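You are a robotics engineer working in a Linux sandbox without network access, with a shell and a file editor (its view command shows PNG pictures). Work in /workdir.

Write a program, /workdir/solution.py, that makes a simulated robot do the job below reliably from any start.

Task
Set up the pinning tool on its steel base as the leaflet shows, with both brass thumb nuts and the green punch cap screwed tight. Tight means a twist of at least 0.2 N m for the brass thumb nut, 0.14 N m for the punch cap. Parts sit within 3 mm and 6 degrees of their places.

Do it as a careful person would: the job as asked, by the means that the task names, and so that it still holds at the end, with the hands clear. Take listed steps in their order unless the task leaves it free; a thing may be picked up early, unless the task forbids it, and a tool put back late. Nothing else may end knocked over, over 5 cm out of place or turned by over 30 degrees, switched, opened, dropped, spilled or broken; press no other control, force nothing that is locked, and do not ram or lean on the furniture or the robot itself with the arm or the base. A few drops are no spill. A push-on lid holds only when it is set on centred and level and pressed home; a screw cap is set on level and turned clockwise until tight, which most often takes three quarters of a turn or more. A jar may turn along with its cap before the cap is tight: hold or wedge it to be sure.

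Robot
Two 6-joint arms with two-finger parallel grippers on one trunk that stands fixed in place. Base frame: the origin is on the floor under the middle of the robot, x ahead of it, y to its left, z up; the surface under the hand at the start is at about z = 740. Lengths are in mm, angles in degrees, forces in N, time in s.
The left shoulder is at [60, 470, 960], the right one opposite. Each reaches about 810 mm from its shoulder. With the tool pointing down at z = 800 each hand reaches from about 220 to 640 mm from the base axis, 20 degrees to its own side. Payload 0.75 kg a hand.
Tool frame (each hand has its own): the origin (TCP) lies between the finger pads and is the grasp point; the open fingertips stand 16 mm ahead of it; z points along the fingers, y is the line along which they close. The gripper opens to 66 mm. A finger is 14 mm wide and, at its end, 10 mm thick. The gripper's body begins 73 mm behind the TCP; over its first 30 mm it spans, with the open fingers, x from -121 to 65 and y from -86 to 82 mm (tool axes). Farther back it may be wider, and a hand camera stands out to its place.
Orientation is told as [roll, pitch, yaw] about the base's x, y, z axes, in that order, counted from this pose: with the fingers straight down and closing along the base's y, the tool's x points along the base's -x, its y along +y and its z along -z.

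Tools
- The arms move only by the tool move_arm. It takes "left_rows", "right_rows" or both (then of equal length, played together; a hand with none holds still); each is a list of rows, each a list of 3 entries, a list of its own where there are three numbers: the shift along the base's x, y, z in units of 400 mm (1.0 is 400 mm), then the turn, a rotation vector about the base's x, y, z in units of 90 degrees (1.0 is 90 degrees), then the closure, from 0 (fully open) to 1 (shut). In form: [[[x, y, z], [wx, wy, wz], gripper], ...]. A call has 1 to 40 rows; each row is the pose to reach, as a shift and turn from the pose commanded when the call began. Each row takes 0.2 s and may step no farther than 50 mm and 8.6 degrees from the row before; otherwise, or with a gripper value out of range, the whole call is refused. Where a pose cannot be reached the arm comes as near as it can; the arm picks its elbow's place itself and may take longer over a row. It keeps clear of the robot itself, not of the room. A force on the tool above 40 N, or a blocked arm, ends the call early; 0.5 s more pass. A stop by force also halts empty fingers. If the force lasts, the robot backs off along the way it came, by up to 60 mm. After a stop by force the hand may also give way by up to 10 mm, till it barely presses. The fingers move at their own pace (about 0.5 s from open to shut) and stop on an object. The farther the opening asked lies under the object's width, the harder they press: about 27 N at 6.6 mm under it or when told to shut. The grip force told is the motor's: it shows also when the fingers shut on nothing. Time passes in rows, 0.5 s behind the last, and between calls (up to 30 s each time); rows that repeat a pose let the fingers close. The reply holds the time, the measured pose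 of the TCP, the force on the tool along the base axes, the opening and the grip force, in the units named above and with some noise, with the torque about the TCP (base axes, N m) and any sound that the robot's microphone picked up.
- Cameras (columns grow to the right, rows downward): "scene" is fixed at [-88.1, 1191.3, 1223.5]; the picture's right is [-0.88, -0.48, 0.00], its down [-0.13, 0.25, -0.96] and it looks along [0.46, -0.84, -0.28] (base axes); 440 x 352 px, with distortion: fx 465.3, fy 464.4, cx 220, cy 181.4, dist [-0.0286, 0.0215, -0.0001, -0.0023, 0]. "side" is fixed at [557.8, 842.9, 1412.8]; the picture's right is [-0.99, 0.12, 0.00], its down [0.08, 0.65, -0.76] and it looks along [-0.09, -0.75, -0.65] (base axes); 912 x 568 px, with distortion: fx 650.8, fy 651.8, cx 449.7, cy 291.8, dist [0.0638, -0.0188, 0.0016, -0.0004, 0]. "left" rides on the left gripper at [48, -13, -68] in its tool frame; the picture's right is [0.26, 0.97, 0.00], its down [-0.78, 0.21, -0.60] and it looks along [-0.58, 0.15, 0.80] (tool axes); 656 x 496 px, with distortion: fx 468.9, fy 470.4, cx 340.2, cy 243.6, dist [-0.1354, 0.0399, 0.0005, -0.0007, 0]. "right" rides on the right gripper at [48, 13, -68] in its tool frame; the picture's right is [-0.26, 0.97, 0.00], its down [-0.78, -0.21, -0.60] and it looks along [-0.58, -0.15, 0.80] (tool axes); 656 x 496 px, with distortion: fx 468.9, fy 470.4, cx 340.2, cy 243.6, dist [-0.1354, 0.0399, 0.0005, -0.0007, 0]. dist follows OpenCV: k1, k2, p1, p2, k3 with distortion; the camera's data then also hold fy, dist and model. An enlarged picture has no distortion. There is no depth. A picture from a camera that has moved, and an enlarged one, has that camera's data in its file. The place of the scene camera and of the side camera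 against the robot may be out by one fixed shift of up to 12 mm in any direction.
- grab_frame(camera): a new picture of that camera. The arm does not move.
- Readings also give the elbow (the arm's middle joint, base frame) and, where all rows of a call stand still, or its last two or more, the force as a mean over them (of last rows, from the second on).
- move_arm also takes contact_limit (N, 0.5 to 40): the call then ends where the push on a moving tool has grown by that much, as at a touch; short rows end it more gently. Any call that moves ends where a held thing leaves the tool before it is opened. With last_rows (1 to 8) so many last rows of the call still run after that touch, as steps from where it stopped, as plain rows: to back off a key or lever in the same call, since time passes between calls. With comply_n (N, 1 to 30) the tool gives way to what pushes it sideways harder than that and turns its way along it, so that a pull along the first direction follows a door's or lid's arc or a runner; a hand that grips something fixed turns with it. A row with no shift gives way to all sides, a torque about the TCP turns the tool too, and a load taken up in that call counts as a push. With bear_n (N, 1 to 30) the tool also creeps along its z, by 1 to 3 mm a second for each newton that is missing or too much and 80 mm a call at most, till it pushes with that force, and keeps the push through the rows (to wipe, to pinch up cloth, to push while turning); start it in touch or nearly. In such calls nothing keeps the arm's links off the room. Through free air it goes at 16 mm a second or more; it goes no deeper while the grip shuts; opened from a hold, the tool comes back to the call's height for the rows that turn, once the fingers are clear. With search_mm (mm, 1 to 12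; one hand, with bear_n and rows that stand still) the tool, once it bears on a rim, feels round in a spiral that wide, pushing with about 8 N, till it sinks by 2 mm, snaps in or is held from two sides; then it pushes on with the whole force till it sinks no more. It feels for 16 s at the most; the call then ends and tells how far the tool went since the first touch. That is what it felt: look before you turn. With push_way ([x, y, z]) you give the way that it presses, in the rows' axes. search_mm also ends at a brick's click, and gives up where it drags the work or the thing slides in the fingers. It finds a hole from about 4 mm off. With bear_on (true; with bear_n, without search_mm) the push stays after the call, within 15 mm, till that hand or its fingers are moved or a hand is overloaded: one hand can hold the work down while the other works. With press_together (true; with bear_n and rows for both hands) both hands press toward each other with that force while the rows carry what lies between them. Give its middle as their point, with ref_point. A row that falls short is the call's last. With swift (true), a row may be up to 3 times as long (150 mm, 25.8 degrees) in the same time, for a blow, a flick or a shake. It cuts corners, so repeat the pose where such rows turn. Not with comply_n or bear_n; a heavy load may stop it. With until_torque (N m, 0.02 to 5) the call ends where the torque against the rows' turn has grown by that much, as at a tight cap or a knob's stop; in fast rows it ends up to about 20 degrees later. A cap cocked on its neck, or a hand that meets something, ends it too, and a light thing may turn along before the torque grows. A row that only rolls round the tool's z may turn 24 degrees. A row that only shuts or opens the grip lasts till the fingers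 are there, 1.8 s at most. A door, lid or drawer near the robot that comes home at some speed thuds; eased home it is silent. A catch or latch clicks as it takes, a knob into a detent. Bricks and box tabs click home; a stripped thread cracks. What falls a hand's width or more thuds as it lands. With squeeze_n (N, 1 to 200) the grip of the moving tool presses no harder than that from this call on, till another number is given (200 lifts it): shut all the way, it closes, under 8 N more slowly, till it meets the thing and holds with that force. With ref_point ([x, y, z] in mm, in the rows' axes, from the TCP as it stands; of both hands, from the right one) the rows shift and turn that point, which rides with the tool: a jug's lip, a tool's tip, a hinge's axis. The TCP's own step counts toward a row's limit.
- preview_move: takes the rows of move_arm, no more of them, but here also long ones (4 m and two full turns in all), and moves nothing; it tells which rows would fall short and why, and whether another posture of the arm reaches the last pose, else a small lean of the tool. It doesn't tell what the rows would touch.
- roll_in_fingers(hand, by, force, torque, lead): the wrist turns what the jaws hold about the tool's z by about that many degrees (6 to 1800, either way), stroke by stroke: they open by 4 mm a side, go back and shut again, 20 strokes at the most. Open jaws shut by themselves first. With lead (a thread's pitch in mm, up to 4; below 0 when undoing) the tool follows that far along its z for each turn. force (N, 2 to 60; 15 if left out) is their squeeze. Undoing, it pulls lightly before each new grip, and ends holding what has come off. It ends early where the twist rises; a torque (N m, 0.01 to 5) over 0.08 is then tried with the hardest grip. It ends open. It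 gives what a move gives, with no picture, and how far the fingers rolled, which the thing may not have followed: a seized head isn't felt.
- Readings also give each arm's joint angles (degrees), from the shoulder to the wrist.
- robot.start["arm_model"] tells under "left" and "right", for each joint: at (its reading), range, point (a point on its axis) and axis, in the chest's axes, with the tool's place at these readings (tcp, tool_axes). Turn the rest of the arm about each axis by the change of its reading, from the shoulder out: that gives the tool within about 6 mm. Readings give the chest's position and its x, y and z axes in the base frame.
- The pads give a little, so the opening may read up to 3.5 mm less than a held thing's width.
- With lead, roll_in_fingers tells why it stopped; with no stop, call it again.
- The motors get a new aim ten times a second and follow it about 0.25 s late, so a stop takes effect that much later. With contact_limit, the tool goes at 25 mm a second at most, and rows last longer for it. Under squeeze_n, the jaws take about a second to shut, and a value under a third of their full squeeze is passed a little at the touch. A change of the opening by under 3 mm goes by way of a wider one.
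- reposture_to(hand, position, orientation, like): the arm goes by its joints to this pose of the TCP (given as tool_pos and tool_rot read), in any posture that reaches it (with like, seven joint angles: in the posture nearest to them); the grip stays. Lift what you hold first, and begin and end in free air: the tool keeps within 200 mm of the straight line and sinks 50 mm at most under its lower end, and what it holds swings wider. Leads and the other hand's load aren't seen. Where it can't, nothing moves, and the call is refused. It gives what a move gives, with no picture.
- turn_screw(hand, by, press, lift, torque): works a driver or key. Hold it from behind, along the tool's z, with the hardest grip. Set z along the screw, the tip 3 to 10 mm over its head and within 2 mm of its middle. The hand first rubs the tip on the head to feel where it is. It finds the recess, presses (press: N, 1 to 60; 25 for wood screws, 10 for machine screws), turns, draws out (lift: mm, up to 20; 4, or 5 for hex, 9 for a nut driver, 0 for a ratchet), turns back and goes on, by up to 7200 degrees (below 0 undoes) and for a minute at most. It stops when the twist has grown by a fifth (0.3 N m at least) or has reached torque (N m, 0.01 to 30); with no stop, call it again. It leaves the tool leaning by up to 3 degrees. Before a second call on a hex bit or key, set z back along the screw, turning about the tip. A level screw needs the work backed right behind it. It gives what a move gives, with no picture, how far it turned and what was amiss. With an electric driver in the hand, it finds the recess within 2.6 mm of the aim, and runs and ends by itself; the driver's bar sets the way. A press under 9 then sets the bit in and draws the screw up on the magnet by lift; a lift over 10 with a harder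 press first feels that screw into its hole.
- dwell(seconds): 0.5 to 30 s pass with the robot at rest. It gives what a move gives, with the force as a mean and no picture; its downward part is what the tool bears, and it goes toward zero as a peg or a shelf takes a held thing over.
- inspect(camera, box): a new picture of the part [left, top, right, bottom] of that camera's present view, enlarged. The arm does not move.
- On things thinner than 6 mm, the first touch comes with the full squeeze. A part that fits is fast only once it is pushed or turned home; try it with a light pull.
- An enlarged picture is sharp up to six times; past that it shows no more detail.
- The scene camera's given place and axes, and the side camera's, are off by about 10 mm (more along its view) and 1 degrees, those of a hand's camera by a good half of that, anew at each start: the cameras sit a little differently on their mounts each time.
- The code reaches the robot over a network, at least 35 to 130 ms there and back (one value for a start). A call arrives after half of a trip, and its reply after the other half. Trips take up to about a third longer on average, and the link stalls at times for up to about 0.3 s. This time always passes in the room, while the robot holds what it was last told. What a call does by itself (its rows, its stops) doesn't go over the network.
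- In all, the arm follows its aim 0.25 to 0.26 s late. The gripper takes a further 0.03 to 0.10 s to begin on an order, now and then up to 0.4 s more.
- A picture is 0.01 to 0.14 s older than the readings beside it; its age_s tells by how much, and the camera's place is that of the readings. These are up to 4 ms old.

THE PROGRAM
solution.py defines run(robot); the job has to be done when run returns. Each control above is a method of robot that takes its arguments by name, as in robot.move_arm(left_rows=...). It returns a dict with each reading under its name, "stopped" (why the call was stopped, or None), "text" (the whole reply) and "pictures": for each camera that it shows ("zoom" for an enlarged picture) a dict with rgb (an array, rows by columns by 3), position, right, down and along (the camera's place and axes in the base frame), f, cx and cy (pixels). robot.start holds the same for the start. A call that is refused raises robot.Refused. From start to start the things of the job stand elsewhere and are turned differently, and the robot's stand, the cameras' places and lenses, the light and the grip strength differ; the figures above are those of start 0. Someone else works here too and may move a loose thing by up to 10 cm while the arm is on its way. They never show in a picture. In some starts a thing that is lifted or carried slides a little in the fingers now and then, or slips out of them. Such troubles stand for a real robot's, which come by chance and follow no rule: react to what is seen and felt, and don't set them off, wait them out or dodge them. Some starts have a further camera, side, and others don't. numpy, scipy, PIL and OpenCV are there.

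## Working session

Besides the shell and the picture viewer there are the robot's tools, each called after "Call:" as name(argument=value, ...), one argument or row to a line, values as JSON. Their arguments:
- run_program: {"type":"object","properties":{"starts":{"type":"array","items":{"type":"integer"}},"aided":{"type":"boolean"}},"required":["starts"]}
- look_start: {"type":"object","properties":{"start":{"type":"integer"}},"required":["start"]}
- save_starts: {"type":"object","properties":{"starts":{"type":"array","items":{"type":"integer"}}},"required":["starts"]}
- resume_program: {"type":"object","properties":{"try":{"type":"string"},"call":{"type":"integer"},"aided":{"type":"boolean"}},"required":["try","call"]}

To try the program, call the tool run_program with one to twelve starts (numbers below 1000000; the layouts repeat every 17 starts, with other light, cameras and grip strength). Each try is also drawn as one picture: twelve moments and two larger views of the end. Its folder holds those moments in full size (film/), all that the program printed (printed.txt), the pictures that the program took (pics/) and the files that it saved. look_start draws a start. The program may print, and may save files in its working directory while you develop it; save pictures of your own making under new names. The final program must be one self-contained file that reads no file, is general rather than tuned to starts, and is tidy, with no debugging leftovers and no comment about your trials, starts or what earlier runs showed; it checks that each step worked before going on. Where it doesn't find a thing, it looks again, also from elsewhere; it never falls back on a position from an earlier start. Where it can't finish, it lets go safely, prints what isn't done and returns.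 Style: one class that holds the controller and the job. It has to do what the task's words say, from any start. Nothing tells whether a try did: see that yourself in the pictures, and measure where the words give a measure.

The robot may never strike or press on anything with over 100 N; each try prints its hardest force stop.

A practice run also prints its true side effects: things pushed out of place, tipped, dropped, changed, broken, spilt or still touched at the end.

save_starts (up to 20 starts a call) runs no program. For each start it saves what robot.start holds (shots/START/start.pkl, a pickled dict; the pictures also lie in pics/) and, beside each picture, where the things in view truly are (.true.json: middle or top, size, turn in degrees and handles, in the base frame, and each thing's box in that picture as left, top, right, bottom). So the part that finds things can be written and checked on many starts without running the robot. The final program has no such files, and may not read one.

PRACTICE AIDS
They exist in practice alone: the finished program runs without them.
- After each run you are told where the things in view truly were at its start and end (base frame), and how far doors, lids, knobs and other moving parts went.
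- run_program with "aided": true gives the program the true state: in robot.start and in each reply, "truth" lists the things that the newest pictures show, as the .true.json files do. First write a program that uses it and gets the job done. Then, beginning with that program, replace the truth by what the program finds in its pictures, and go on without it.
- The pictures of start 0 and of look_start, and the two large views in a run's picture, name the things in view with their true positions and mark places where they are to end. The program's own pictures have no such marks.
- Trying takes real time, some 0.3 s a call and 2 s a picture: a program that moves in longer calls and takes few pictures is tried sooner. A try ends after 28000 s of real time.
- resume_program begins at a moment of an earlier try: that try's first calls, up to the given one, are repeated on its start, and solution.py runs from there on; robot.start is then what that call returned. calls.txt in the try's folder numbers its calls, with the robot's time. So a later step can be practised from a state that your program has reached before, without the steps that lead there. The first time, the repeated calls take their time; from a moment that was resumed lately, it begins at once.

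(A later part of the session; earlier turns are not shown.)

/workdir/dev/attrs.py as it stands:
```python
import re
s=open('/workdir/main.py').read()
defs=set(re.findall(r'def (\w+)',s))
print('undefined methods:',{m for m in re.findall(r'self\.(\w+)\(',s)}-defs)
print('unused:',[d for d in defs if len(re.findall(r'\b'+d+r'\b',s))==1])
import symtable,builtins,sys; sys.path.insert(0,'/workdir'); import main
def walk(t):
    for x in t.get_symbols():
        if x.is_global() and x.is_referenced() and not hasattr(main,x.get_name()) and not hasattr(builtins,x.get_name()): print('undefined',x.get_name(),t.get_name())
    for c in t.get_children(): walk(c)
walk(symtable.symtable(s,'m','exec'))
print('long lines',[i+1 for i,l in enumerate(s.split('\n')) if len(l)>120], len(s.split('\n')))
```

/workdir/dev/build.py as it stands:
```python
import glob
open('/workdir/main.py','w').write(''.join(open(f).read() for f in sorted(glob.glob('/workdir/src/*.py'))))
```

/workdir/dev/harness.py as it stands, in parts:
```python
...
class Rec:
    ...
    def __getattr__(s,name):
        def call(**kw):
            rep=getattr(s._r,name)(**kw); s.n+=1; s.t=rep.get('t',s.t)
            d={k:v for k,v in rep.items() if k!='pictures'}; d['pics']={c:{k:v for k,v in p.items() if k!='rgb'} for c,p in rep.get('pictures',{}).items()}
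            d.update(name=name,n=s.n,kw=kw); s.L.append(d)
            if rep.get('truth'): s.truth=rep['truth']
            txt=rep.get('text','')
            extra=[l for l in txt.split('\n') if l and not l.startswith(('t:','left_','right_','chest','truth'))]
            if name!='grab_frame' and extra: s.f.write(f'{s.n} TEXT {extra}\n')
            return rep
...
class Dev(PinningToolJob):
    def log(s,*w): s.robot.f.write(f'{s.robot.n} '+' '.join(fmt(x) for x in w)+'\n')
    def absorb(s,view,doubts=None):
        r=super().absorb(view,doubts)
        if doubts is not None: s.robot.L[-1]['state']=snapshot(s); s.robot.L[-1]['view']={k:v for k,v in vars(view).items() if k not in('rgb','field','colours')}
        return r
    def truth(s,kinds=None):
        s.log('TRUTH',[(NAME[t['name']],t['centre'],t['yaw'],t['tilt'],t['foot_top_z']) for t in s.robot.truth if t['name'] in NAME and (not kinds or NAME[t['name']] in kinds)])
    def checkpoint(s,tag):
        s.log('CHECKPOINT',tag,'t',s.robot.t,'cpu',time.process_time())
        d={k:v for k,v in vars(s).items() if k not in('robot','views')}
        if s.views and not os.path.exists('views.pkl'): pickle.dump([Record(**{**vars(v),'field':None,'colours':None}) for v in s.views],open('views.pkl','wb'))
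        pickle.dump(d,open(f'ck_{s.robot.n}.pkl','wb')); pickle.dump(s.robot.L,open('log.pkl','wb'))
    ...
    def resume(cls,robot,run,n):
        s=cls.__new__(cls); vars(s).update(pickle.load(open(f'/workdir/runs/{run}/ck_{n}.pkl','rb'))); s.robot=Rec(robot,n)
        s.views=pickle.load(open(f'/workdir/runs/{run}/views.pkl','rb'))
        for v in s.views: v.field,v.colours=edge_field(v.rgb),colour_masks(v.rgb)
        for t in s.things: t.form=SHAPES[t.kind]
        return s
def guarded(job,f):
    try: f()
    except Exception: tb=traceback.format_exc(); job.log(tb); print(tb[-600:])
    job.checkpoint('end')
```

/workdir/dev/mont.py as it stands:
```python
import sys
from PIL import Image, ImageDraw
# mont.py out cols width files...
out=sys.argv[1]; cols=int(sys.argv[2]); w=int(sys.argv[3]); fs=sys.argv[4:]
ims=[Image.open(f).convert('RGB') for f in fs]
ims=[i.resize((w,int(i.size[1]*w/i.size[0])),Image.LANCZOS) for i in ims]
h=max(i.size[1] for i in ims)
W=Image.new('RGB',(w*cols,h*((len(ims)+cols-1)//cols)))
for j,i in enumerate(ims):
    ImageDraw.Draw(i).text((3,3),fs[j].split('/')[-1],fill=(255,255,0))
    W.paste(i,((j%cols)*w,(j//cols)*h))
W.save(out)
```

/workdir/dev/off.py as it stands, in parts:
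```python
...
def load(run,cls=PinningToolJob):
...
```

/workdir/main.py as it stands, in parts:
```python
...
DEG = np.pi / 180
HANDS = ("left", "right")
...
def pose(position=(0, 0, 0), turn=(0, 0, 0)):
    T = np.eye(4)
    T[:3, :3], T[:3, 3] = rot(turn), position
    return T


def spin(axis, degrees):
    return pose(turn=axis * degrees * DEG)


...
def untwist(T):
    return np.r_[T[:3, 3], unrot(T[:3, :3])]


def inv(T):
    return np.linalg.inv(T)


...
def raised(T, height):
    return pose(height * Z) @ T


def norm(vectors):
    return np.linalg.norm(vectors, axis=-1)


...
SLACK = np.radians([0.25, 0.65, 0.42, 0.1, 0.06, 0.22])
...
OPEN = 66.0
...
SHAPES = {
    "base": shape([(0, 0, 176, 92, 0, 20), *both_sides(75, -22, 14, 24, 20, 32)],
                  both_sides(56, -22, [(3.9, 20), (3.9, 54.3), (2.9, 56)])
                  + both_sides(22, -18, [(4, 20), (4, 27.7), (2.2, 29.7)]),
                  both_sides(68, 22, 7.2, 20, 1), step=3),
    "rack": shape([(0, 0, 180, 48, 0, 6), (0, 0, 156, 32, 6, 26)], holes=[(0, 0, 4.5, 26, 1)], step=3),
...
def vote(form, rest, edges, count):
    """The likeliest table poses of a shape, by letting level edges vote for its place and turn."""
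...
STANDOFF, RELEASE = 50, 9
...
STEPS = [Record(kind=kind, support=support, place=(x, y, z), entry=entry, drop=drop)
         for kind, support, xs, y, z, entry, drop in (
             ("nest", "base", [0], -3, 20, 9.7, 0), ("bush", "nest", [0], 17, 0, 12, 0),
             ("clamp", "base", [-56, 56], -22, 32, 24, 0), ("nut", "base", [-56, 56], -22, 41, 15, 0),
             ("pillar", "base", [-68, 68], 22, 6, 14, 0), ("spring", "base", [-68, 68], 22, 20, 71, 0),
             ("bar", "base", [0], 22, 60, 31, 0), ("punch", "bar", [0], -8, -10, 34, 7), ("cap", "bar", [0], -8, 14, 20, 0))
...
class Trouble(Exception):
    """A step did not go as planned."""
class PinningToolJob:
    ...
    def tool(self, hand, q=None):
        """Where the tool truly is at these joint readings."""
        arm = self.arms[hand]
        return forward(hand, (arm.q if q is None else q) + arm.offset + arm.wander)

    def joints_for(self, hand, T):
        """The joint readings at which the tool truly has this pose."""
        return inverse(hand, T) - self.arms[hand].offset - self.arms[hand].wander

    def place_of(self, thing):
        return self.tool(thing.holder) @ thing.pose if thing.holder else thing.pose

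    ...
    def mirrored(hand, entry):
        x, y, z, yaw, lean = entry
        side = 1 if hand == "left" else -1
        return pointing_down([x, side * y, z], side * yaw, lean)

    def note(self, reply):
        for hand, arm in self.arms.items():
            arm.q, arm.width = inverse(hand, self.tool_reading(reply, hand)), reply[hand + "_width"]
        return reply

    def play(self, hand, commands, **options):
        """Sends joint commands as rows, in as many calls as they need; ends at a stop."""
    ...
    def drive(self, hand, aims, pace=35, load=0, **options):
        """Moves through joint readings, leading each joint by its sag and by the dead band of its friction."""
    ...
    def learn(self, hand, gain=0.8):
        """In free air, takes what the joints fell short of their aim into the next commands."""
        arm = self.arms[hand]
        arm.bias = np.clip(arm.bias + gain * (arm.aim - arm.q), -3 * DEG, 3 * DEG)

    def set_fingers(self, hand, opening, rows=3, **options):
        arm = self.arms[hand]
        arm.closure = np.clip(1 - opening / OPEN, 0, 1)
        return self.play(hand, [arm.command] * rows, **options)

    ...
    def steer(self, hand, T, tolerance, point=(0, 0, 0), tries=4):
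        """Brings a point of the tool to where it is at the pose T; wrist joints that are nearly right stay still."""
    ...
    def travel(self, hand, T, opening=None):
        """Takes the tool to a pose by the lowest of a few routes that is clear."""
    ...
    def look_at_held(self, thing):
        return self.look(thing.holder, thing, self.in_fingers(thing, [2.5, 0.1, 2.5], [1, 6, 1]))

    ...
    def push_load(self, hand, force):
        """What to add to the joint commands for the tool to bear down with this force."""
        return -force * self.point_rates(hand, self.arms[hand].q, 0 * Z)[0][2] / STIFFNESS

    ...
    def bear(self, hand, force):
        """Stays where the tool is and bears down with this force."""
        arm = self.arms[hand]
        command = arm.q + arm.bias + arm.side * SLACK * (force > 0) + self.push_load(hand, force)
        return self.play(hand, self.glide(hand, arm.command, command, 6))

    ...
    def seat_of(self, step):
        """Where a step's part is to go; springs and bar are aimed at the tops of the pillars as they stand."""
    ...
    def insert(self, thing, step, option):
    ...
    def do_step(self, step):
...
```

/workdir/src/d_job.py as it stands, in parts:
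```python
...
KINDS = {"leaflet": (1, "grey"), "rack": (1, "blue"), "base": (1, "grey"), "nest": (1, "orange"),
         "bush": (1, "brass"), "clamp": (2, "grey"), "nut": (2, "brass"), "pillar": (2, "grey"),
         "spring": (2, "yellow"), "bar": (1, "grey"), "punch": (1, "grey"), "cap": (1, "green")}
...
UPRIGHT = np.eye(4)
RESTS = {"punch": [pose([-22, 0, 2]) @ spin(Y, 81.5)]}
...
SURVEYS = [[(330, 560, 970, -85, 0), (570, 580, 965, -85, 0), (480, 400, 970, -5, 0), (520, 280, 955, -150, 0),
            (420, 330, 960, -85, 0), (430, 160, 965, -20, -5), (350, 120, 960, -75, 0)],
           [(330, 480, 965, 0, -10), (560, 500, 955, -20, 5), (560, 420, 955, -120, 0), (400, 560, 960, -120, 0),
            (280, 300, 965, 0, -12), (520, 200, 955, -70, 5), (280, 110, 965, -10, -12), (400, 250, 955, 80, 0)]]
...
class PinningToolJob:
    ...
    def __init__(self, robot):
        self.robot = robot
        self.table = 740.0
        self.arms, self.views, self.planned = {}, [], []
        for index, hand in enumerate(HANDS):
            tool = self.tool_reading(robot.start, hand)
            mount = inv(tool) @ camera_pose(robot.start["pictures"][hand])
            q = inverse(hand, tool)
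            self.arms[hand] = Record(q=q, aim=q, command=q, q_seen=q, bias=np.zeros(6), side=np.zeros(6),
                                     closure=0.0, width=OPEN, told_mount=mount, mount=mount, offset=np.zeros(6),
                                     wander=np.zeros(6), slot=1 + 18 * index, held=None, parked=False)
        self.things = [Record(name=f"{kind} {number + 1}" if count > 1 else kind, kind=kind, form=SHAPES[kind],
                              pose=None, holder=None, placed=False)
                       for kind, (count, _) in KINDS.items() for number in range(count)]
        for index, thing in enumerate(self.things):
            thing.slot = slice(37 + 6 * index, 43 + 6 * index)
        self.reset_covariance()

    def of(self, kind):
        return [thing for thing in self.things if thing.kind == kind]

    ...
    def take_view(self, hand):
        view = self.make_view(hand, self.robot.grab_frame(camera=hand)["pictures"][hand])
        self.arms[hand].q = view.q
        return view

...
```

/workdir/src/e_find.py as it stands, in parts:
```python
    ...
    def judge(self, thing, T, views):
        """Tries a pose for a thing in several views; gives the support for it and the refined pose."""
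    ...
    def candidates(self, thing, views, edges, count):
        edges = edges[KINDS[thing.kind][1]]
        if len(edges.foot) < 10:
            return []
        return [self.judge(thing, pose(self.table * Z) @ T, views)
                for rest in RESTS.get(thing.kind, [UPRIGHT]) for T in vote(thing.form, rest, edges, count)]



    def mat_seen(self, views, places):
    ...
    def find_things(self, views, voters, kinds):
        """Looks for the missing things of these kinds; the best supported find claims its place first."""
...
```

View /workdir/v/leaf.png

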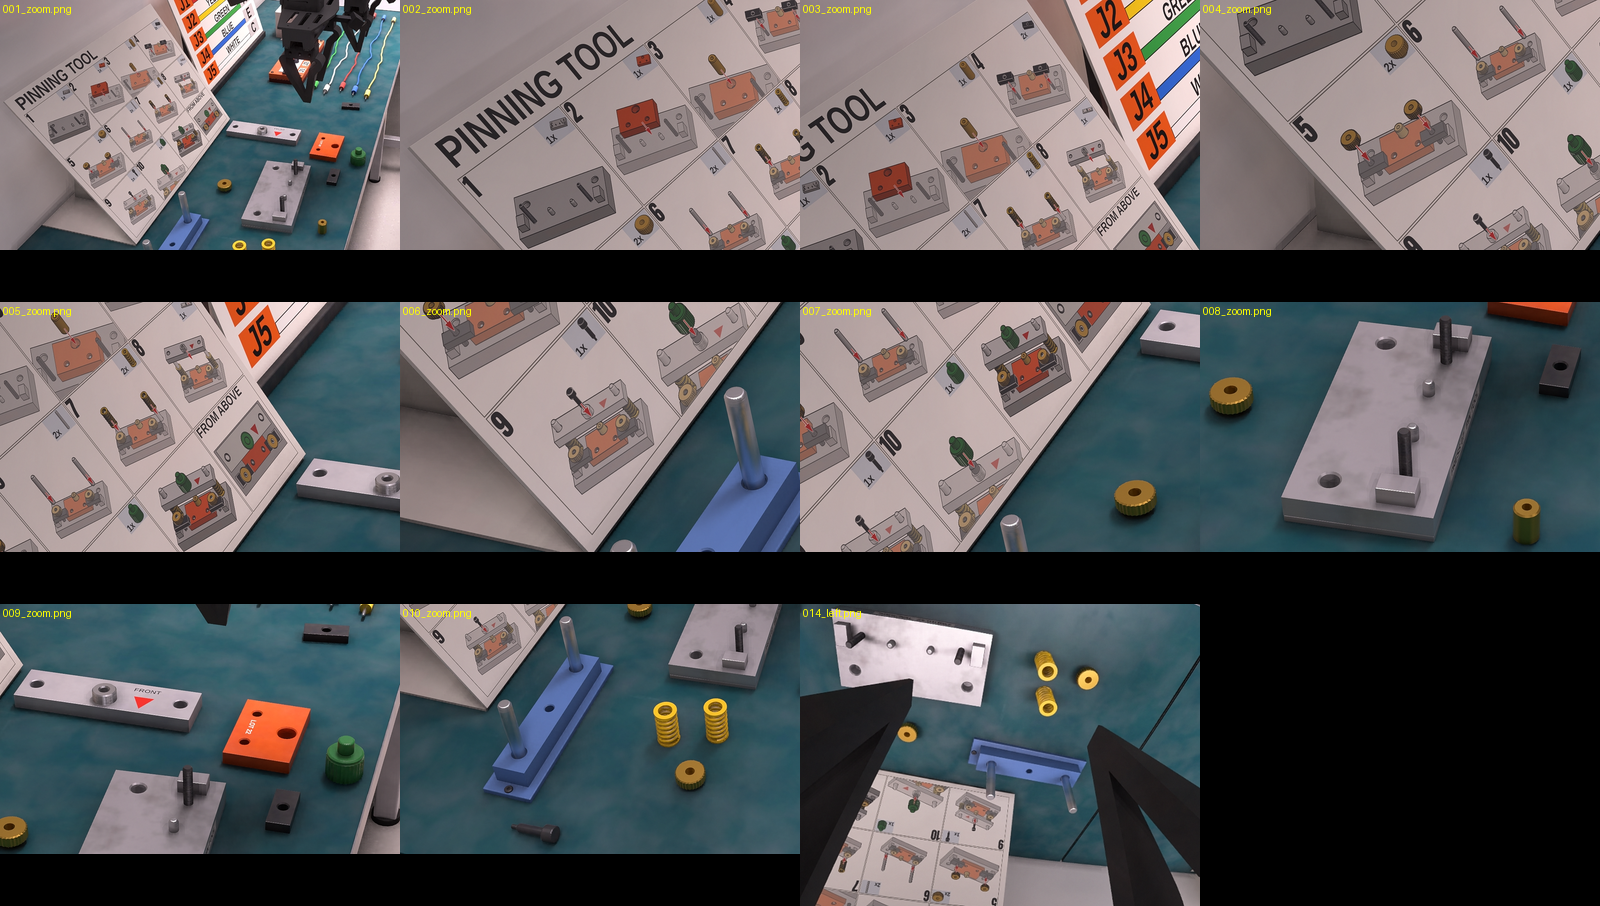

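```bash
cd /workdir; python3 - <<'EOF'
import re
def sub(f,a,b,n=1):
    s=open(f).read(); assert a in s,(f,a); open(f,'w').write(s.replace(a,b) if n==0 else s.replace(a,b,n))
sub('dev/harness.py',"not l.startswith(('t:','left_','right_','chest','truth'))","not l.startswith(('t:','left_','right_','chest','truth')) and 'joints allow' not in l")
sub('dev/harness.py',"for t in s.things: t.form=SHAPES[t.kind]","for t in s.things:\n            t.form=SHAPES[t.kind]\n            for k,v in dict(last=None,doubted=False).items(): vars(t).setdefault(k,v)")
sub('src/d_job.py',"pose=None, holder=None, placed=False)","pose=None, last=None, holder=None, placed=False, doubted=False)")
sub('src/e_find.py',"""        edges = edges[KINDS[thing.kind][1]]
        if len(edges.foot) < 10:
            return []
        return [self.judge(thing, pose(self.table * Z) @ T, views)
                for rest in RESTS.get(thing.kind, [UPRIGHT]) for T in vote(thing.form, rest, edges, count)]


""","""        edges, poses = edges[KINDS[thing.kind][1]], [] if thing.last is None else [thing.last]
        if len(edges.foot) > 10:
            poses += [raised(T, self.table) for rest in RESTS.get(thing.kind, [UPRIGHT])
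                      for T in vote(thing.form, rest, edges, count)]
        return [self.judge(thing, T, views) for T in poses]
""")
open('src/e_find.py','a').write('''
    def search(self, thing):
        """Looks again for a part, first from where its last known place is seen best."""
        if thing.pose is not None:
            thing.last, thing.pose = thing.pose, None
        near, thing.doubted = self.of("base")[0].pose if thing.last is None else thing.last, False

        def off_centre(station):
            hand, T = station
            seen = (inv(T @ self.arms[hand].mount) @ near)[:3, 3]
            return norm(seen - [0, -60, 300])

        stations = [(hand, self.mirrored(hand, entry)) for entries in SURVEYS for entry in entries for hand in HANDS]
        views = []
        for hand, T in sorted(stations, key=off_centre):
            self.travel(hand, T, OPEN)
            views.append(self.take_view(hand))
            self.absorb(views[-1])
            if len(views) > 1:
                self.find_things(views, views[-2:], [thing.kind])
            if thing.pose is not None:
                break
        self.log("search", thing.name, len(views), thing.pose is not None and thing.pose[:3, 3])
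        self.views += views
        return thing.pose is not None
''')
EOF
python3 dev/build.py; python3 dev/attrs.py; cat dev/u8.py; cat dev/layouts.py | head -30
```

```text
undefined methods: set()
unused: ['move_early', 'do_step', 'start_arms', '__init__']
undefined x top
undefined z top
undefined kind top
undefined form top
undefined yaw top
undefined support top
undefined xs top
undefined y top
undefined entry top
undefined drop top
long lines [529, 539, 722, 934, 1131, 1227, 1230, 1446, 1458] 1471
from off import *
import json
def layout(s):
    T={}
    for f in glob.glob(f'shots/{s}/pics/*.true.json'):
        for t in json.load(open(f))['things']:
            if t['name'] in NAME: T[(NAME[t['name']],tuple(t['centre']))]=t
    return [(k[0],t) for k,t in T.items()]
def mkjob(s):
    job=PinningToolJob(Record(start=pickle.load(open(f'shots/{s}/start.pkl','rb')))); L=layout(s)
    c=np.mean([t['centre'] for k,t in L if k=='pillar'],0); job.set_down(job.of('rack')[0],pose([c[0],c[1],740])@spin(Z,-90),spread(1,1,1,1))
    lf=[t for k,t in L if k=='leaflet']; lc,ly=(lf[0]['centre'],lf[0]['yaw']) if lf else (c+[165,-205,0],-90)
    job.of('leaflet')[0].pose=pose([lc[0],lc[1],740])@spin(Z,ly)@pose([0,-96,0])@spin(X,54)
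    for k,t in L:
        if k not in('pillar','leaflet'): job.missing([k])[0].pose=true_pose(k,t)
    job.mat_seen=lambda v,p:((p[:,0]>c[0]-245)&(p[:,1]>c[1]-570),None)
    return job
if __name__=='__main__':
  for s in map(int,sys.argv[1:]):
    job=mkjob(s); t0=time.time(); print(s,end=': ')
    d=lambda p:f"{p.hand[0]}{np.degrees(np.arccos(-(t.pose@p.grip)[2,2])):.0f}:{p.total:.0f}{'' if p.stage is None else '>'+str(p.stage[:2,3].astype(int))}" if p.total<1e9 else 'X'
    for t in job.things[3:]:
        p=job.plan_early_move(t)
        if p: print('EARLY',t.name,d(p),end='; '); t.pose=p.stage
    for st in STEPS:
        kind=st.kind; goal=job.of(st.support)[0].pose@pose(st.place); goals=raised(goal,st.drop)@SYMMETRIES[kind]
        th=[t for t in job.of(kind) if not t.placed]; P=[job.plan_carry(t,t.pose,goals) for t in th]; t=th[np.argmin([p.total for p in P])]
        p=job.plan(t,goals); print(kind,d(p),end='')
        if p.total<1e9 and p.stage is not None: t.pose=p.stage; p=job.plan(t,goals); print(' '+d(p),end='')
        print(end='; '); t.pose=goal; t.placed=True
    print(round(time.time()-t0))
import json,glob,pickle,numpy as np
names=['tool base','nest block','anvil bush','strap clamp','brass thumb nut','guide pillar','die spring','top bar','punch','punch cap']
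for s in range(17):
    seen={}
    cams=[]
    for c in ['side','scene','left','right']:
        try: t=json.load(open(f'shots/{s}/pics/000_{c}.true.json'))
        except Exception as e: continue
        cams.append(c)
        for o in t['things']:
            if o['name'] in names: seen[(o['name'],tuple(o['centre']))]=o
    d=pickle.load(open(f'shots/{s}/start.pkl','rb'))
    print('---',s,cams,d['left_tool_pos'],d['right_tool_pos'],d['chest position'], d['pictures']['scene']['position'], d['pictures']['scene']['rgb'].shape,d['pictures']['left']['rgb'].shape,d['pictures']['left']['f'],d['pictures']['left']['dist'])
    print('; '.join(f"{n.split()[-1]} {int(c[0])},{int(c[1])}"+(f" y{int(o['yaw'])}" if n in('tool base','nest block','top bar','strap clamp','punch') else '') for nn in names for (n,c),o in seen.items() if n==nn))
```

```bash
cd /workdir; cat > solution.py <<'EOF'
import sys; sys.path.insert(0,'/workdir/dev')
from harness import *
class Exp(Dev):
    def about(s,hand,T,axis,deg): return pose(axis)@spin(Z,deg)@pose(-axis)@T
    def screw(s,thing,step,option):
        hand=thing.holder; arm=s.arms[hand]; base=s.of('base')[0]
        rel=lambda:(inv(base.pose)@s.place_of(thing))[:3,3]
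        s.log('start',rel()); s.look_at_held(thing); s.truth(['nut']); s.log('seen',rel())
        s.checkpoint('on stud')
        for stroke in range(14):
            axis=s.seat_of(step)[:3,3]; start=s.tool(hand)
            aims=[s.joints_for(hand,s.about(hand,start,axis,-a)) for a in (15,30,45,60)]
            r=s.drive(hand,aims,6,s.push_load(hand,3),until_torque=0.3)
            s.log('stroke',stroke,rel(),'turned',untwist(inv(start)@s.tool(hand))[3:]/DEG,'tq',r[hand+'_wrist_torque'],'f',r[hand+'_ft_force'],arm.width,r['stopped'])
            stopped=r['stopped']
            s.bear(hand,0)
            r=s.set_fingers(hand,option.width+RELEASE)
            s.take_view(hand); s.truth(['nut','base'])
            if stopped: break
            h=s.tool(hand)[2,3]-start[2,3]
            back=raised(start,min(h,0))
            s.drive(hand,[s.joints_for(hand,s.about(hand,back,axis,-a)) for a in (40,20,0)],20); s.learn(hand)
            s.steer(hand,back,1.2,10*Z,2)
            r=s.set_fingers(hand,0,5); s.log('regrip',rel(),arm.width,'tq',r[hand+'_wrist_torque'],'f',r[hand+'_ft_force'])
        raise Trouble('end')
def run(robot):
    job=Exp.resume(robot,'011_start9',160)
    def f():
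        job.search(job.of('nut')[1]); job.checkpoint('found')
        job.do_step(STEPS[4])
    guarded(job,f)
EOF
```

```text
(no output)
```

Call:
resume_program(
  try="011_start9",
  call=160,
  aided=true,
)

```text
start 9: the program ran to its end; ended at 499 s after 123 calls; force stops 0; side effects: tool nut1 is still touched; picture: runs/012_start9/film.png
truly, at the start (base frame, mm): tool base middle [450.0, 126.0, 768.0], turned -86.0 degrees; nest block middle [398.0, -57.0, 746.0], turned 90.0 degrees; anvil bush middle [347.0, 191.0, 752.0], turned 128.0 degrees; strap clamp middle [384.0, -242.0, 744.0], turned 8.0 degrees; guide pillar middle [576.0, 368.0, 788.0], turned -90.0 degrees; die spring middle [461.0, 295.0, 760.0], turned -178.0 degrees; strap clamp middle [362.0, 40.0, 744.0], turned -88.0 degrees; guide pillar middle [576.0, 252.0, 788.0], turned -90.0 degrees; die spring middle [417.0, 279.0, 760.0], turned 107.0 degrees; top bar middle [550.0, -72.0, 752.0], turned -179.0 degrees; punch middle [533.0, 428.0, 746.0], turned -92.0 degrees; brass thumb nut middle [561.0, 127.0, 747.0], turned -102.0 degrees; brass thumb nut middle [422.0, 339.0, 747.0], turned -85.0 degrees; punch cap middle [325.0, -28.0, 757.0], turned 126.0 degrees; yellow plug middle [355.0, -309.0, 746.0], turned 0.0 degrees; blue plug middle [390.0, -321.0, 746.0], turned 0.0 degrees
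truly, at the end (base frame, mm): tool base middle [450.0, 126.0, 768.0], turned -86.0 degrees; nest block middle [447.0, 126.0, 766.0], turned -86.0 degrees; anvil bush middle [464.0, 127.0, 772.0], turned 131.0 degrees; strap clamp middle [433.0, 69.0, 776.0], turned -85.0 degrees; guide pillar middle [576.0, 368.0, 788.0], turned -90.0 degrees; die spring middle [461.0, 295.0, 760.0], turned -178.0 degrees; strap clamp middle [424.0, 180.0, 776.0], turned -86.0 degrees; guide pillar middle [576.0, 252.0, 788.0], turned -90.0 degrees; die spring middle [376.0, 306.0, 760.0], turned 105.0 degrees; top bar middle [550.0, -72.0, 752.0], turned -179.0 degrees; punch middle [533.0, 428.0, 746.0], turned -92.0 degrees; brass thumb nut middle [561.0, 127.0, 747.0], turned -102.0 degrees; brass thumb nut middle [424.0, 180.0, 793.0], turned 168.0 degrees; punch cap middle [325.0, -28.0, 757.0], turned 126.0 degrees; leaflet middle [745.0, 100.0, 873.0], turned -90.0 degrees; yellow plug middle [355.0, -309.0, 746.0], turned 0.0 degrees
Traceback (most recent call last):
  File "/workdir/dev/harness.py", line 49, in guarded
    try: f()
         ~^^
  File "solution.py", line 30, in f
    job.do_step(STEPS[4])
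    ~~~~~~~~~~~^^^^^^^^^^
  File "/workdir/main.py", line 1461, in do_step
    self.insert(thing, step, option)
    ~~~~~~~~~~~^^^^^^^^^^^^^^^^^^^^^
  File "/workdir/main.py", line 1425, in insert
    self.screw(thing, step, option)
    ~~~~~~~~~~^^^^^^^^^^^^^^^^^^^^^
  File "solution.py", line 25, in screw
    raise Trouble('end')
main.Trouble: end
```

```bash
cd /workdir; grep -v "travel" runs/012_start9/log.txt | sed -e "s/('nut', \[561[^)]*), //" -e "s/('base'[^)]*), //" | cut -c1-230; ls runs/012_start9/pics | grep png | tr '\n' ' '
```

```text
166 find nut [423.01 340.27] 0.72 0.73 2
166 search nut 2 2 [423.01 340.27 739.81]
166 CHECKPOINT found t 280.40 cpu 3.11
166 plan nut 2 left 2.68 False [-17.67  28.08 114.39  -7.23  35.47  53.03]
168 look {'base': (0.87), 'rack': (0.83), 'spring 1': (0.86), 'spring 2': (0.02), 'nut 1': (0.74), 'nut 2': (0.72)}
169 steer 0 1.16
170 look {'spring 1': (0.78), 'spring 2': (0.04), 'nut 2': (0.72)}
171 steer 0 0.94
172 gripped nut 2 25.90 27.60
175 look {'nut 2': (0.66), 'base': (0.83), 'bar': (0.75), 'clamp 2': (0.83), 'bush': (0.71)}
176 steer 0 0.93
177 steer 0 1.55
178 look {'nut 2': (0.66), 'base': (0.82), 'bar': (0.68), 'clamp 2': (0.82), 'bush': (0.79)}
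178   align 0 [-0.92  1.82] 0.89
179   align 1 [ 1.57 -0.52] -0.78
180   align 2 [ 1.26 -0.48] -1.08
181   align 3 [ 1.26 -0.58] -1.18
182   align 4 [-0.75  0.45] -1.77
183   align 5 [ 0.27 -0.34] -1.99
183 seat [426.45 181.89 780.74] part [426.18 182.23 797.76]
184   lower 0 5.01 [427.8  181.81] [0.5, -1.1, 0.9]
185   lower 0 2.21 [427.67 182.08] [1.3, -0.5, 0.0]
186   lower 0 1.51 [427.57 181.87] [-0.2, 0.9, 0.8]
187   lower 3 0.01 [427.15 182.09] [1.4, -1.2, 0.8]
187 start [-56.14 -21.28  50.01]
188 look {'nut 2': (0.68), 'base': (0.83), 'clamp 2': (0.79), 'bush': (0.77)}
188 TRUTH [('nut', [424.0, 181.0, 799.0], -80.0, 1, [791.0, 807.0])]
188 seen [-55.71 -21.56  50.2 ]
188 CHECKPOINT on stud t 311.60 cpu 8.42
189 stroke 0 [-55.86 -21.51  47.33] turned [ 4.   -0.22 59.43] tq [0.01, -0.05, 0.04] f [-1.9, 0.0, -2.8] 26.20 None
192 TRUTH [('nut', [425.0, 180.0, 796.0], -139.0, 0, [788.0, 803.0])]
195 steer 2 0.45
196 regrip [-56.   -21.62  47.54] 25.90 tq [0.18, -0.06, -0.05] f [0.7, -0.8, 3.9]
197 stroke 1 [-56.02 -21.29  47.02] turned [ 4.11 -0.57 59.64] tq [0.0, -0.02, 0.06] f [-2.5, 2.1, 3.4] 25.90 None
200 TRUTH [('nut', [424.0, 180.0, 796.0], 162.0, 0, [788.0, 803.0])]
203 steer 2 1.18
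204 regrip [-54.9  -21.34  48.84] 26.20 tq [-0.16, -0.02, -0.02] f [0.1, 0.5, -4.9]
205 stroke 2 [-55.17 -21.91  48.5 ] turned [ 4.41 -0.48 59.22] tq [-0.03, -0.07, 0.03] f [-3.3, 2.2, 4.7] 26.20 None
208 TRUTH [('nut', [424.0, 180.0, 795.0], 104.0, 0, [788.0, 803.0])]
209 steer 0 0.74
210 regrip [-55.04 -21.44  48.65] 26.10 tq [-0.01, 0.05, 0.01] f [1.9, 0.1, -0.1]
211 stroke 3 [-54.97 -21.97  48.3 ] turned [ 4.19 -0.82 59.72] tq [0.09, -0.03, 0.0] f [-2.5, 1.2, 2.4] 26.10 None
214 TRUTH [('nut', [424.0, 180.0, 795.0], 44.0, 0, [788.0, 803.0])]
217 steer 2 0.68
218 regrip [-54.84 -21.37  49.06] 26.00 tq [-0.09, 0.05, -0.05] f [-3.4, 1.9, 2.0]
219 stroke 4 [-55.09 -22.18  48.55] turned [ 3.92 -0.69 59.76] tq [0.0, 0.03, 0.07] f [-1.1, 0.4, 2.5] 26.00 None
222 TRUTH [('nut', [424.0, 180.0, 795.0], -15.0, 0, [787.0, 802.0])]
225 steer 2 1.09
226 regrip [-54.99 -21.11  48.85] 25.80 tq [0.1, 0.15, -0.01] f [3.3, -2.5, -0.8]
227 stroke 5 [-54.94 -22.2   48.56] turned [ 3.87 -0.49 59.96] tq [-0.03, -0.28, 0.02] f [-0.4, -0.3, -1.0] 25.90 None
230 TRUTH [('nut', [424.0, 180.0, 795.0], -76.0, 0, [787.0, 802.0])]
232 steer 1 0.98
233 regrip [-55.08 -21.14  49.44] 26.00 tq [-0.01, 0.02, 0.02] f [-4.4, 2.1, 1.5]
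234 stroke 6 [-54.97 -22.02  49.17] turned [ 3.73 -0.32 58.97] tq [0.1, 0.19, 0.04] f [-1.7, 0.9, 2.7] 26.00 None
237 TRUTH [('nut', [424.0, 180.0, 795.0], -135.0, 0, [787.0, 802.0])]
238 steer 0 1.07
239 regrip [-55.58 -21.67  48.65] 25.90 tq [0.12, 0.07, -0.03] f [3.2, -1.8, 0.2]
240 stroke 7 [-55.81 -21.77  48.27] turned [ 3.87 -0.41 59.36] tq [-0.03, 0.09, 0.02] f [-1.0, 0.9, 2.1] 25.90 None
243 TRUTH [('nut', [424.0, 180.0, 794.0], 166.0, 0, [787.0, 802.0])]
244 steer 0 0.83
245 regrip [-55.11 -21.61  49.05] 26.10 tq [0.0, -0.07, 0.01] f [4.8, -2.7, -1.2]
246 stroke 8 [-55.1  -22.09  48.37] turned [ 3.72 -0.56 59.17] tq [0.04, -0.01, 0.04] f [-1.6, 1.6, 2.6] 26.10 None
249 TRUTH [('nut', [424.0, 180.0, 794.0], 107.0, 0, [787.0, 802.0])]
250 steer 0 0.56
251 regrip [-55.53 -21.84  49.27] 25.90 tq [0.0, -0.01, -0.07] f [4.6, -1.9, -0.1]
252 stroke 9 [-55.58 -22.08  48.66] turned [ 3.88 -0.69 59.36] tq [-0.03, -0.19, 0.0] f [-0.9, 1.1, 0.7] 25.90 None
255 TRUTH [('nut', [424.0, 180.0, 794.0], 47.0, 0, [786.0, 801.0])]
256 steer 0 0.87
257 regrip [-54.86 -21.49  48.86] 25.70 tq [0.06, 0.2, 0.0] f [2.5, -2.5, -0.6]
258 stroke 10 [-54.85 -22.16  48.47] turned [ 3.64 -0.91 59.55] tq [0.04, -0.11, 0.05] f [-1.7, 0.5, 2.8] 25.70 None
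261 TRUTH [('nut', [424.0, 180.0, 794.0], -13.0, 0, [786.0, 801.0])]
262 steer 0 0.44
263 regrip [-55.21 -21.76  48.36] 25.90 tq [-0.12, -0.07, -0.02] f [2.6, -2.3, -2.0]
264 stroke 11 [-55.34 -22.26  48.05] turned [ 4.21 -0.31 59.34] tq [-0.06, -0.27, 0.08] f [-1.6, 0.9, -0.2] 25.90 None
267 TRUTH [('nut', [424.0, 180.0, 794.0], -72.0, 0, [786.0, 801.0])]
268 steer 0 0.80
269 regrip [-55.84 -21.9   47.88] 26.20 tq [0.0, -0.11, -0.01] f [3.1, -1.3, -1.2]
270 stroke 12 [-55.87 -21.87  47.42] turned [ 4.39 -0.61 59.73] tq [-0.16, -0.2, 0.05] f [-1.1, 2.3, 1.8] 26.20 None
273 TRUTH [('nut', [424.0, 180.0, 793.0], -132.0, 0, [786.0, 801.0])]
276 steer 2 0.92
277 regrip [-55.39 -22.1   48.29] 25.80 tq [-0.02, -0.02, 0.01] f [-3.0, 2.9, -0.1]
278 stroke 13 [-55.37 -22.11  47.76] turned [ 4.15 -0.69 59.75] tq [-0.05, -0.18, 0.04] f [-2.0, 1.2, 2.4] 25.80 None
281 TRUTH [('nut', [424.0, 180.0, 793.0], 168.0, 0, [786.0, 801.0])]
282 steer 0 0.86
283 regrip [-54.92 -21.84  47.39] 25.90 tq [-0.08, 0.24, -0.05] f [3.7, -1.8, -0.4]
283 Traceback (most recent call last):   File "/workdir/dev/harness.py", line 49, in guarded     try: f()          ~^^   File "solution.py", line 30, in f     job.do_step(STEPS[4])     ~~~~~~~~~~~^^^^^^^^^^   File "/workdir/main.p
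283 CHECKPOINT end t 499.40 cpu 10.16
188_right.png 192_left.png 195_left.png 198_left.png 200_left.png 205_left.png 208_left.png 219_left.png 223_left.png 232_left.png 241_left.png 248_left.png 256_left.png 265_left.png 273_left.png 279_left.png 286_left.png 292_left.png 299_left.png 305_left.png 312_left.png 320_left.png 
```

```bash
cd /workdir; cp runs/011_start9/views.pkl runs/012_start9/ 2>/dev/null; ls runs/012_start9/*.pkl; cat > solution.py <<'EOF'
import sys; sys.path.insert(0,'/workdir/dev')
from harness import *
class Exp(Dev):
    def about(s,hand,T,axis,deg): return pose(axis)@spin(Z,deg)@pose(-axis)@T
    def go(s):
        step=STEPS[4]; hand='left'; arm=s.arms[hand]; thing=arm.held; base=s.of('base')[0]
        rel=lambda:(inv(base.pose)@s.place_of(thing))[:3,3]
        q0=arm.q.copy()
        r=s.note(s.robot.roll_in_fingers(hand=hand,by=1000,force=15,torque=0.25,lead=1.25)); s.log({k:v for k,v in r.items() if k not in('pictures','truth','text')})
        arm.command=arm.command+arm.q-q0; s.log(np.degrees(q0),np.degrees(arm.q))
        s.take_view(hand); s.truth(['nut'])
        s.checkpoint('rolled')
        axis=s.seat_of(step)[:3,3]
        T0=s.tool(hand); mid=T0
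        dq=np.degrees(arm.q[5]); 
        start=s.about(hand,T0,axis,dq+60)
        s.drive(hand,[s.joints_for(hand,s.about(hand,T0,axis,a)) for a in np.linspace(0,dq+60,6)[1:]],20); s.learn(hand)
        s.steer(hand,start,1.2,10*Z,2)
        for stroke in range(9):
            r=s.set_fingers(hand,0,5); s.log('regrip',rel(),arm.width,'tq',r[hand+'_wrist_torque'],'f',r[hand+'_ft_force'],np.degrees(arm.q))
            aims=[s.joints_for(hand,s.about(hand,start,axis,-a)) for a in np.arange(15,121,15)]
            cmds=aims
            arm.side=np.sign(aims[0]-arm.q)
            cmds=[]; prev=arm.q
            for a in np.arange(5,121,5):
                q=s.joints_for(hand,s.about(hand,start,axis,-a)); arm.side=np.where(np.abs(q-prev)>0.01*DEG,np.sign(q-prev),arm.side); prev=q
                cmds.append(q+arm.bias+arm.side*SLACK)
            arm.aim=q
            r=s.play(hand,cmds,until_torque=0.15)
            s.log('stroke',stroke,rel(),'turned',untwist(inv(start)@s.tool(hand))[3:]/DEG,'tq',r[hand+'_wrist_torque'],'f',r[hand+'_ft_force'],arm.width,r['stopped'])
            if r['stopped']: break
            r=s.set_fingers(hand,37)
            s.take_view(hand); s.truth(['nut'])
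            start=raised(start,-0.4)
            s.drive(hand,[s.joints_for(hand,s.about(hand,start,axis,-a)) for a in (90,60,30,0)],20); s.learn(hand)
            s.steer(hand,start,1.2,10*Z,2)
        s.checkpoint('stop')
        s.take_view(hand); s.truth(['nut','base'])
        for k in range(14):
            c=arm.command.copy(); c[5]+=1.0*DEG*(1 if k<6 else 3)
            r=s.play(hand,[c,c,c])
            s.log('more',k,np.degrees(c[5]),np.degrees(arm.q[5]),'tq',r[hand+'_wrist_torque'],arm.width,r['stopped'])
            if k%3==2: s.take_view(hand); s.truth(['nut','base'])
def run(robot):
    job=Exp.resume(robot,'012_start9',283)
    guarded(job,job.go)
EOF
```

```text
runs/012_start9/ck_166.pkl
runs/012_start9/ck_188.pkl
runs/012_start9/ck_283.pkl
runs/012_start9/log.pkl
runs/012_start9/views.pkl
```

Call:
resume_program(
  try="012_start9",
  call=283,
  aided=true,
)

```text
start 9: the program ran to its end; ended at 632 s after 41 calls; force stops 0; side effects: tool nut1 is still touched; picture: runs/013_start9/film.png
truly, at the start (base frame, mm): tool base middle [450.0, 126.0, 768.0], turned -86.0 degrees; nest block middle [398.0, -57.0, 746.0], turned 90.0 degrees; anvil bush middle [347.0, 191.0, 752.0], turned 128.0 degrees; strap clamp middle [384.0, -242.0, 744.0], turned 8.0 degrees; guide pillar middle [576.0, 368.0, 788.0], turned -90.0 degrees; die spring middle [461.0, 295.0, 760.0], turned -178.0 degrees; strap clamp middle [362.0, 40.0, 744.0], turned -88.0 degrees; guide pillar middle [576.0, 252.0, 788.0], turned -90.0 degrees; die spring middle [417.0, 279.0, 760.0], turned 107.0 degrees; top bar middle [550.0, -72.0, 752.0], turned -179.0 degrees; punch middle [533.0, 428.0, 746.0], turned -92.0 degrees; brass thumb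 nut middle [561.0, 127.0, 747.0], turned -102.0 degrees; brass thumb nut middle [422.0, 339.0, 747.0], turned -85.0 degrees; punch cap middle [325.0, -28.0, 757.0], turned 126.0 degrees; yellow plug middle [355.0, -309.0, 746.0], turned 0.0 degrees; blue plug middle [390.0, -321.0, 746.0], turned 0.0 degrees
truly, at the end (base frame, mm): tool base middle [450.0, 126.0, 768.0], turned -86.0 degrees; nest block middle [447.0, 126.0, 766.0], turned -86.0 degrees; guide pillar middle [576.0, 368.0, 788.0], turned -90.0 degrees; die spring middle [461.0, 295.0, 760.0], turned -178.0 degrees; strap clamp middle [423.0, 181.0, 776.0], turned -60.0 degrees; guide pillar middle [576.0, 252.0, 788.0], turned -90.0 degrees; die spring middle [376.0, 306.0, 760.0], turned 105.0 degrees; top bar middle [550.0, -72.0, 752.0], turned -179.0 degrees; punch middle [533.0, 428.0, 746.0], turned -92.0 degrees; brass thumb nut middle [561.0, 127.0, 747.0], turned -102.0 degrees; brass thumb nut middle [424.0, 180.0, 789.0], turned 159.0 degrees; punch cap middle [325.0, -28.0, 757.0], turned 126.0 degrees; leaflet middle [745.0, 100.0, 873.0], turned -90.0 degrees; yellow plug middle [355.0, -309.0, 746.0], turned 0.0 degrees; blue plug middle [390.0, -321.0, 746.0], turned 0.0 degrees; red plug middle [425.0, -333.0, 746.0], turned 0.0 degrees
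```

```bash
cd /workdir; grep -v "travel" runs/013_start9/log.txt | sed -e "s/('nut', \[561[^)]*), //" -e "s/('base'[^)]*), //" | cut -c1-900; ls runs/013_start9/pics | grep png | tr '\n' ' '; grep -n "roll_in" runs/013_start9/calls.txt -A1 | cut -c1-200
```

```text
284 TEXT ['fingers rolled: 1000.0', 'strokes: 7']
284 {'stopped': None, 't': 562.1, 'left_tool_pos': [426.2, 182.6, 799.4], 'left_tool_rot': [4.2, -0.9, -155.1], 'left_ft_force': [-1.9, 1.0, 0.3], 'left_mean force': [-1.6, 0.98, -0.5], 'left_wrist_torque': [-0.05, 0.0, 0.05], 'left_width': 41.7, 'left_gripper_force': 0.0, 'left_joint angles': [36.9, 33.2, 0.0, 93.6, 3.6, 50.0, -120.4], 'left_elbow': [231.0, 341.7, 1179.3], 'right_tool_pos': [292.6, -534.0, 1023.3], 'right_tool_rot': [1.6, -2.0, -0.7], 'right_ft_force': [-0.5, 0.4, -0.2], 'right_mean force': [0.12, -0.42, -0.09], 'right_wrist_torque': [0.01, -0.01, 0.02], 'right_width': 28.5, 'right_gripper_force': 0.1, 'right_joint angles': [-17.1, -22.9, 0.0, 119.9, 2.1, 81.6, -16.8], 'right_elbow': [2.4, -452.5, 1256.7], 'chest position': [-0.0, -0.1, 959.8], 'chest axes': [[1.0, 0.0, 0.0], [0.0, 1.0, 0.0], [0.0, 0.0, 1.0]], 'fingers rolled': 1000.0, 'strokes': 7}
284 [-37.52  32.32  93.41  -2.87  50.87  21.96] [-36.94  33.17  93.7   -3.63  49.91 120.39]
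285 TRUTH [('nut', [424.0, 180.0, 790.0], -111.0, 0, [782.0, 797.0])]
285 CHECKPOINT rolled t 562.10 cpu 1.78
289 steer 2 1.66
290 regrip [-54.97 -26.92  38.77] 26.50 tq [-0.13, 0.0, -0.09] f [-2.6, -2.0, 2.7] [-38.2   37.03  86.54  -1.16  60.64 -62.61]
291 stroke 0 [-59.84 -20.56  38.44] turned [ -1.1   -7.09 119.26] tq [0.07, 0.18, 0.08] f [-3.5, -0.2, 2.8] 26.40 None
293 TRUTH [('nut', [424.0, 180.0, 790.0], -50.0, 0, [782.0, 797.0])]
296 steer 2 4.75
297 regrip [-56.5  -22.4   38.79] 26.80 tq [-0.11, -0.06, 0.0] f [1.5, 1.5, 7.5] [-37.9   36.87  86.79  -0.6   59.74 -62.83]
298 stroke 1 [-55.87 -21.42  38.26] turned [ -1.23  -7.6  119.73] tq [0.13, 0.38, 0.04] f [1.4, 0.4, 2.5] 26.80 None
300 TRUTH [('nut', [424.0, 181.0, 789.0], -162.0, 0, [782.0, 797.0])]
303 steer 2 2.79
304 regrip [-54.42 -27.44  38.67] 26.70 tq [-0.07, -0.05, 0.01] f [0.9, -1.7, 0.6] [-38.29  36.66  87.23  -1.15  59.73 -62.92]
305 TEXT ['stopped in row 3 (left hand): the torque grew by the amount asked; the commanded pose is now the measured one']
305 stopped stopped in row 3 (left hand): the torque grew by the amount asked; the commanded pose is now the measured one
305 stroke 2 [-55.11 -27.68  38.82] turned [ 0.06 -0.15  6.77] tq [-0.23, -0.08, -0.09] f [0.6, 1.3, 0.4] 26.70 stopped in row 3 (left hand): the torque grew by the amount asked; the commanded pose is now the measured one
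305 CHECKPOINT stop t 613.60 cpu 2.26
306 TRUTH [('nut', [424.0, 180.0, 789.0], -170.0, 0, [782.0, 797.0])]
307 more 0 -55.40 -55.84 tq [-0.07, -0.02, 0.08] 26.70 None
308 more 1 -54.40 -55.32 tq [-0.08, 0.04, 0.06] 26.70 None
309 more 2 -53.40 -54.57 tq [-0.18, -0.01, 0.03] 26.70 None
310 TRUTH [('nut', [424.0, 180.0, 789.0], -172.0, 0, [782.0, 797.0])]
311 more 3 -52.40 -53.30 tq [-0.15, 0.05, 0.08] 26.70 None
312 more 4 -51.40 -52.19 tq [-0.16, -0.09, 0.03] 26.70 None
313 more 5 -50.40 -51.16 tq [-0.07, 0.04, 0.08] 26.50 None
314 TRUTH [('nut', [424.0, 180.0, 789.0], -175.0, 0, [782.0, 797.0])]
315 more 6 -47.40 -48.12 tq [-0.06, -0.07, 0.05] 26.50 None
316 more 7 -44.40 -44.67 tq [-0.03, -0.05, 0.02] 26.50 None
317 more 8 -41.40 -41.75 tq [-0.01, 0.02, 0.08] 26.50 None
318 TRUTH [('nut', [424.0, 180.0, 789.0], 175.0, 0, [782.0, 797.0])]
319 more 9 -38.40 -38.70 tq [-0.12, 0.08, 0.06] 26.60 None
320 more 10 -35.40 -35.50 tq [-0.06, 0.1, 0.08] 26.60 None
321 more 11 -32.40 -32.95 tq [-0.08, 0.09, 0.08] 26.60 None
322 TRUTH [('nut', [424.0, 180.0, 789.0], 166.0, 0, [782.0, 797.0])]
323 more 12 -29.40 -29.37 tq [-0.05, -0.06, 0.05] 26.50 None
324 more 13 -26.40 -26.14 tq [-0.03, -0.05, 0.04] 26.50 None
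324 CHECKPOINT end t 631.90 cpu 2.77
327_left.png 335_left.png 343_left.png 349_left.png 353_left.png 357_left.png 362_left.png 366_left.png 284:284 562.1 s roll_in_fingers
285-285 562.2 s grab_frame
```

```bash
cd /workdir; python3 - <<'EOF'
import pickle
for run in ('012_start9','013_start9'):
  L=pickle.load(open(f'runs/{run}/log.pkl','rb'))
  for d in L:
    if d['name']=='grab_frame' and d['n']>270:
        print(d['n'],[(t['name'],t['centre'],t['yaw'],t['foot_top_z']) for t in d['truth'] if t['name'] in('strap clamp',)])
EOF
python3 dev/mont.py v/a.png 3 520 runs/012_start9/pics/{208,320}_left.png runs/013_start9/pics/{327,335,343,366}_left.png
```

```text
273 [('strap clamp', [433.0, 69.0, 776.0], -85.0, [772.0, 781.0]), ('strap clamp', [425.0, 180.0, 776.0], -86.0, [772.0, 781.0])]
281 [('strap clamp', [433.0, 69.0, 776.0], -85.0, [772.0, 781.0]), ('strap clamp', [424.0, 180.0, 776.0], -86.0, [772.0, 781.0])]
285 [('strap clamp', [433.0, 69.0, 776.0], -85.0, [772.0, 781.0]), ('strap clamp', [424.0, 180.0, 776.0], -137.0, [772.0, 781.0])]
293 [('strap clamp', [433.0, 69.0, 776.0], -85.0, [772.0, 781.0]), ('strap clamp', [424.0, 181.0, 777.0], -149.0, [771.0, 782.0])]
300 [('strap clamp', [433.0, 69.0, 776.0], -85.0, [772.0, 781.0]), ('strap clamp', [424.0, 181.0, 777.0], -136.0, [771.0, 782.0])]
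306 [('strap clamp', [433.0, 69.0, 776.0], -85.0, [772.0, 781.0]), ('strap clamp', [423.0, 181.0, 776.0], -55.0, [772.0, 781.0])]
310 [('strap clamp', [433.0, 69.0, 776.0], -85.0, [772.0, 781.0]), ('strap clamp', [423.0, 181.0, 776.0], -56.0, [772.0, 781.0])]
314 [('strap clamp', [433.0, 69.0, 776.0], -85.0, [772.0, 781.0]), ('strap clamp', [423.0, 181.0, 776.0], -57.0, [772.0, 781.0])]
318 [('strap clamp', [433.0, 69.0, 776.0], -85.0, [772.0, 781.0]), ('strap clamp', [423.0, 181.0, 776.0], -60.0, [772.0, 781.0])]
322 [('strap clamp', [433.0, 69.0, 776.0], -85.0, [772.0, 781.0]), ('strap clamp', [423.0, 181.0, 776.0], -60.0, [772.0, 781.0])]
```

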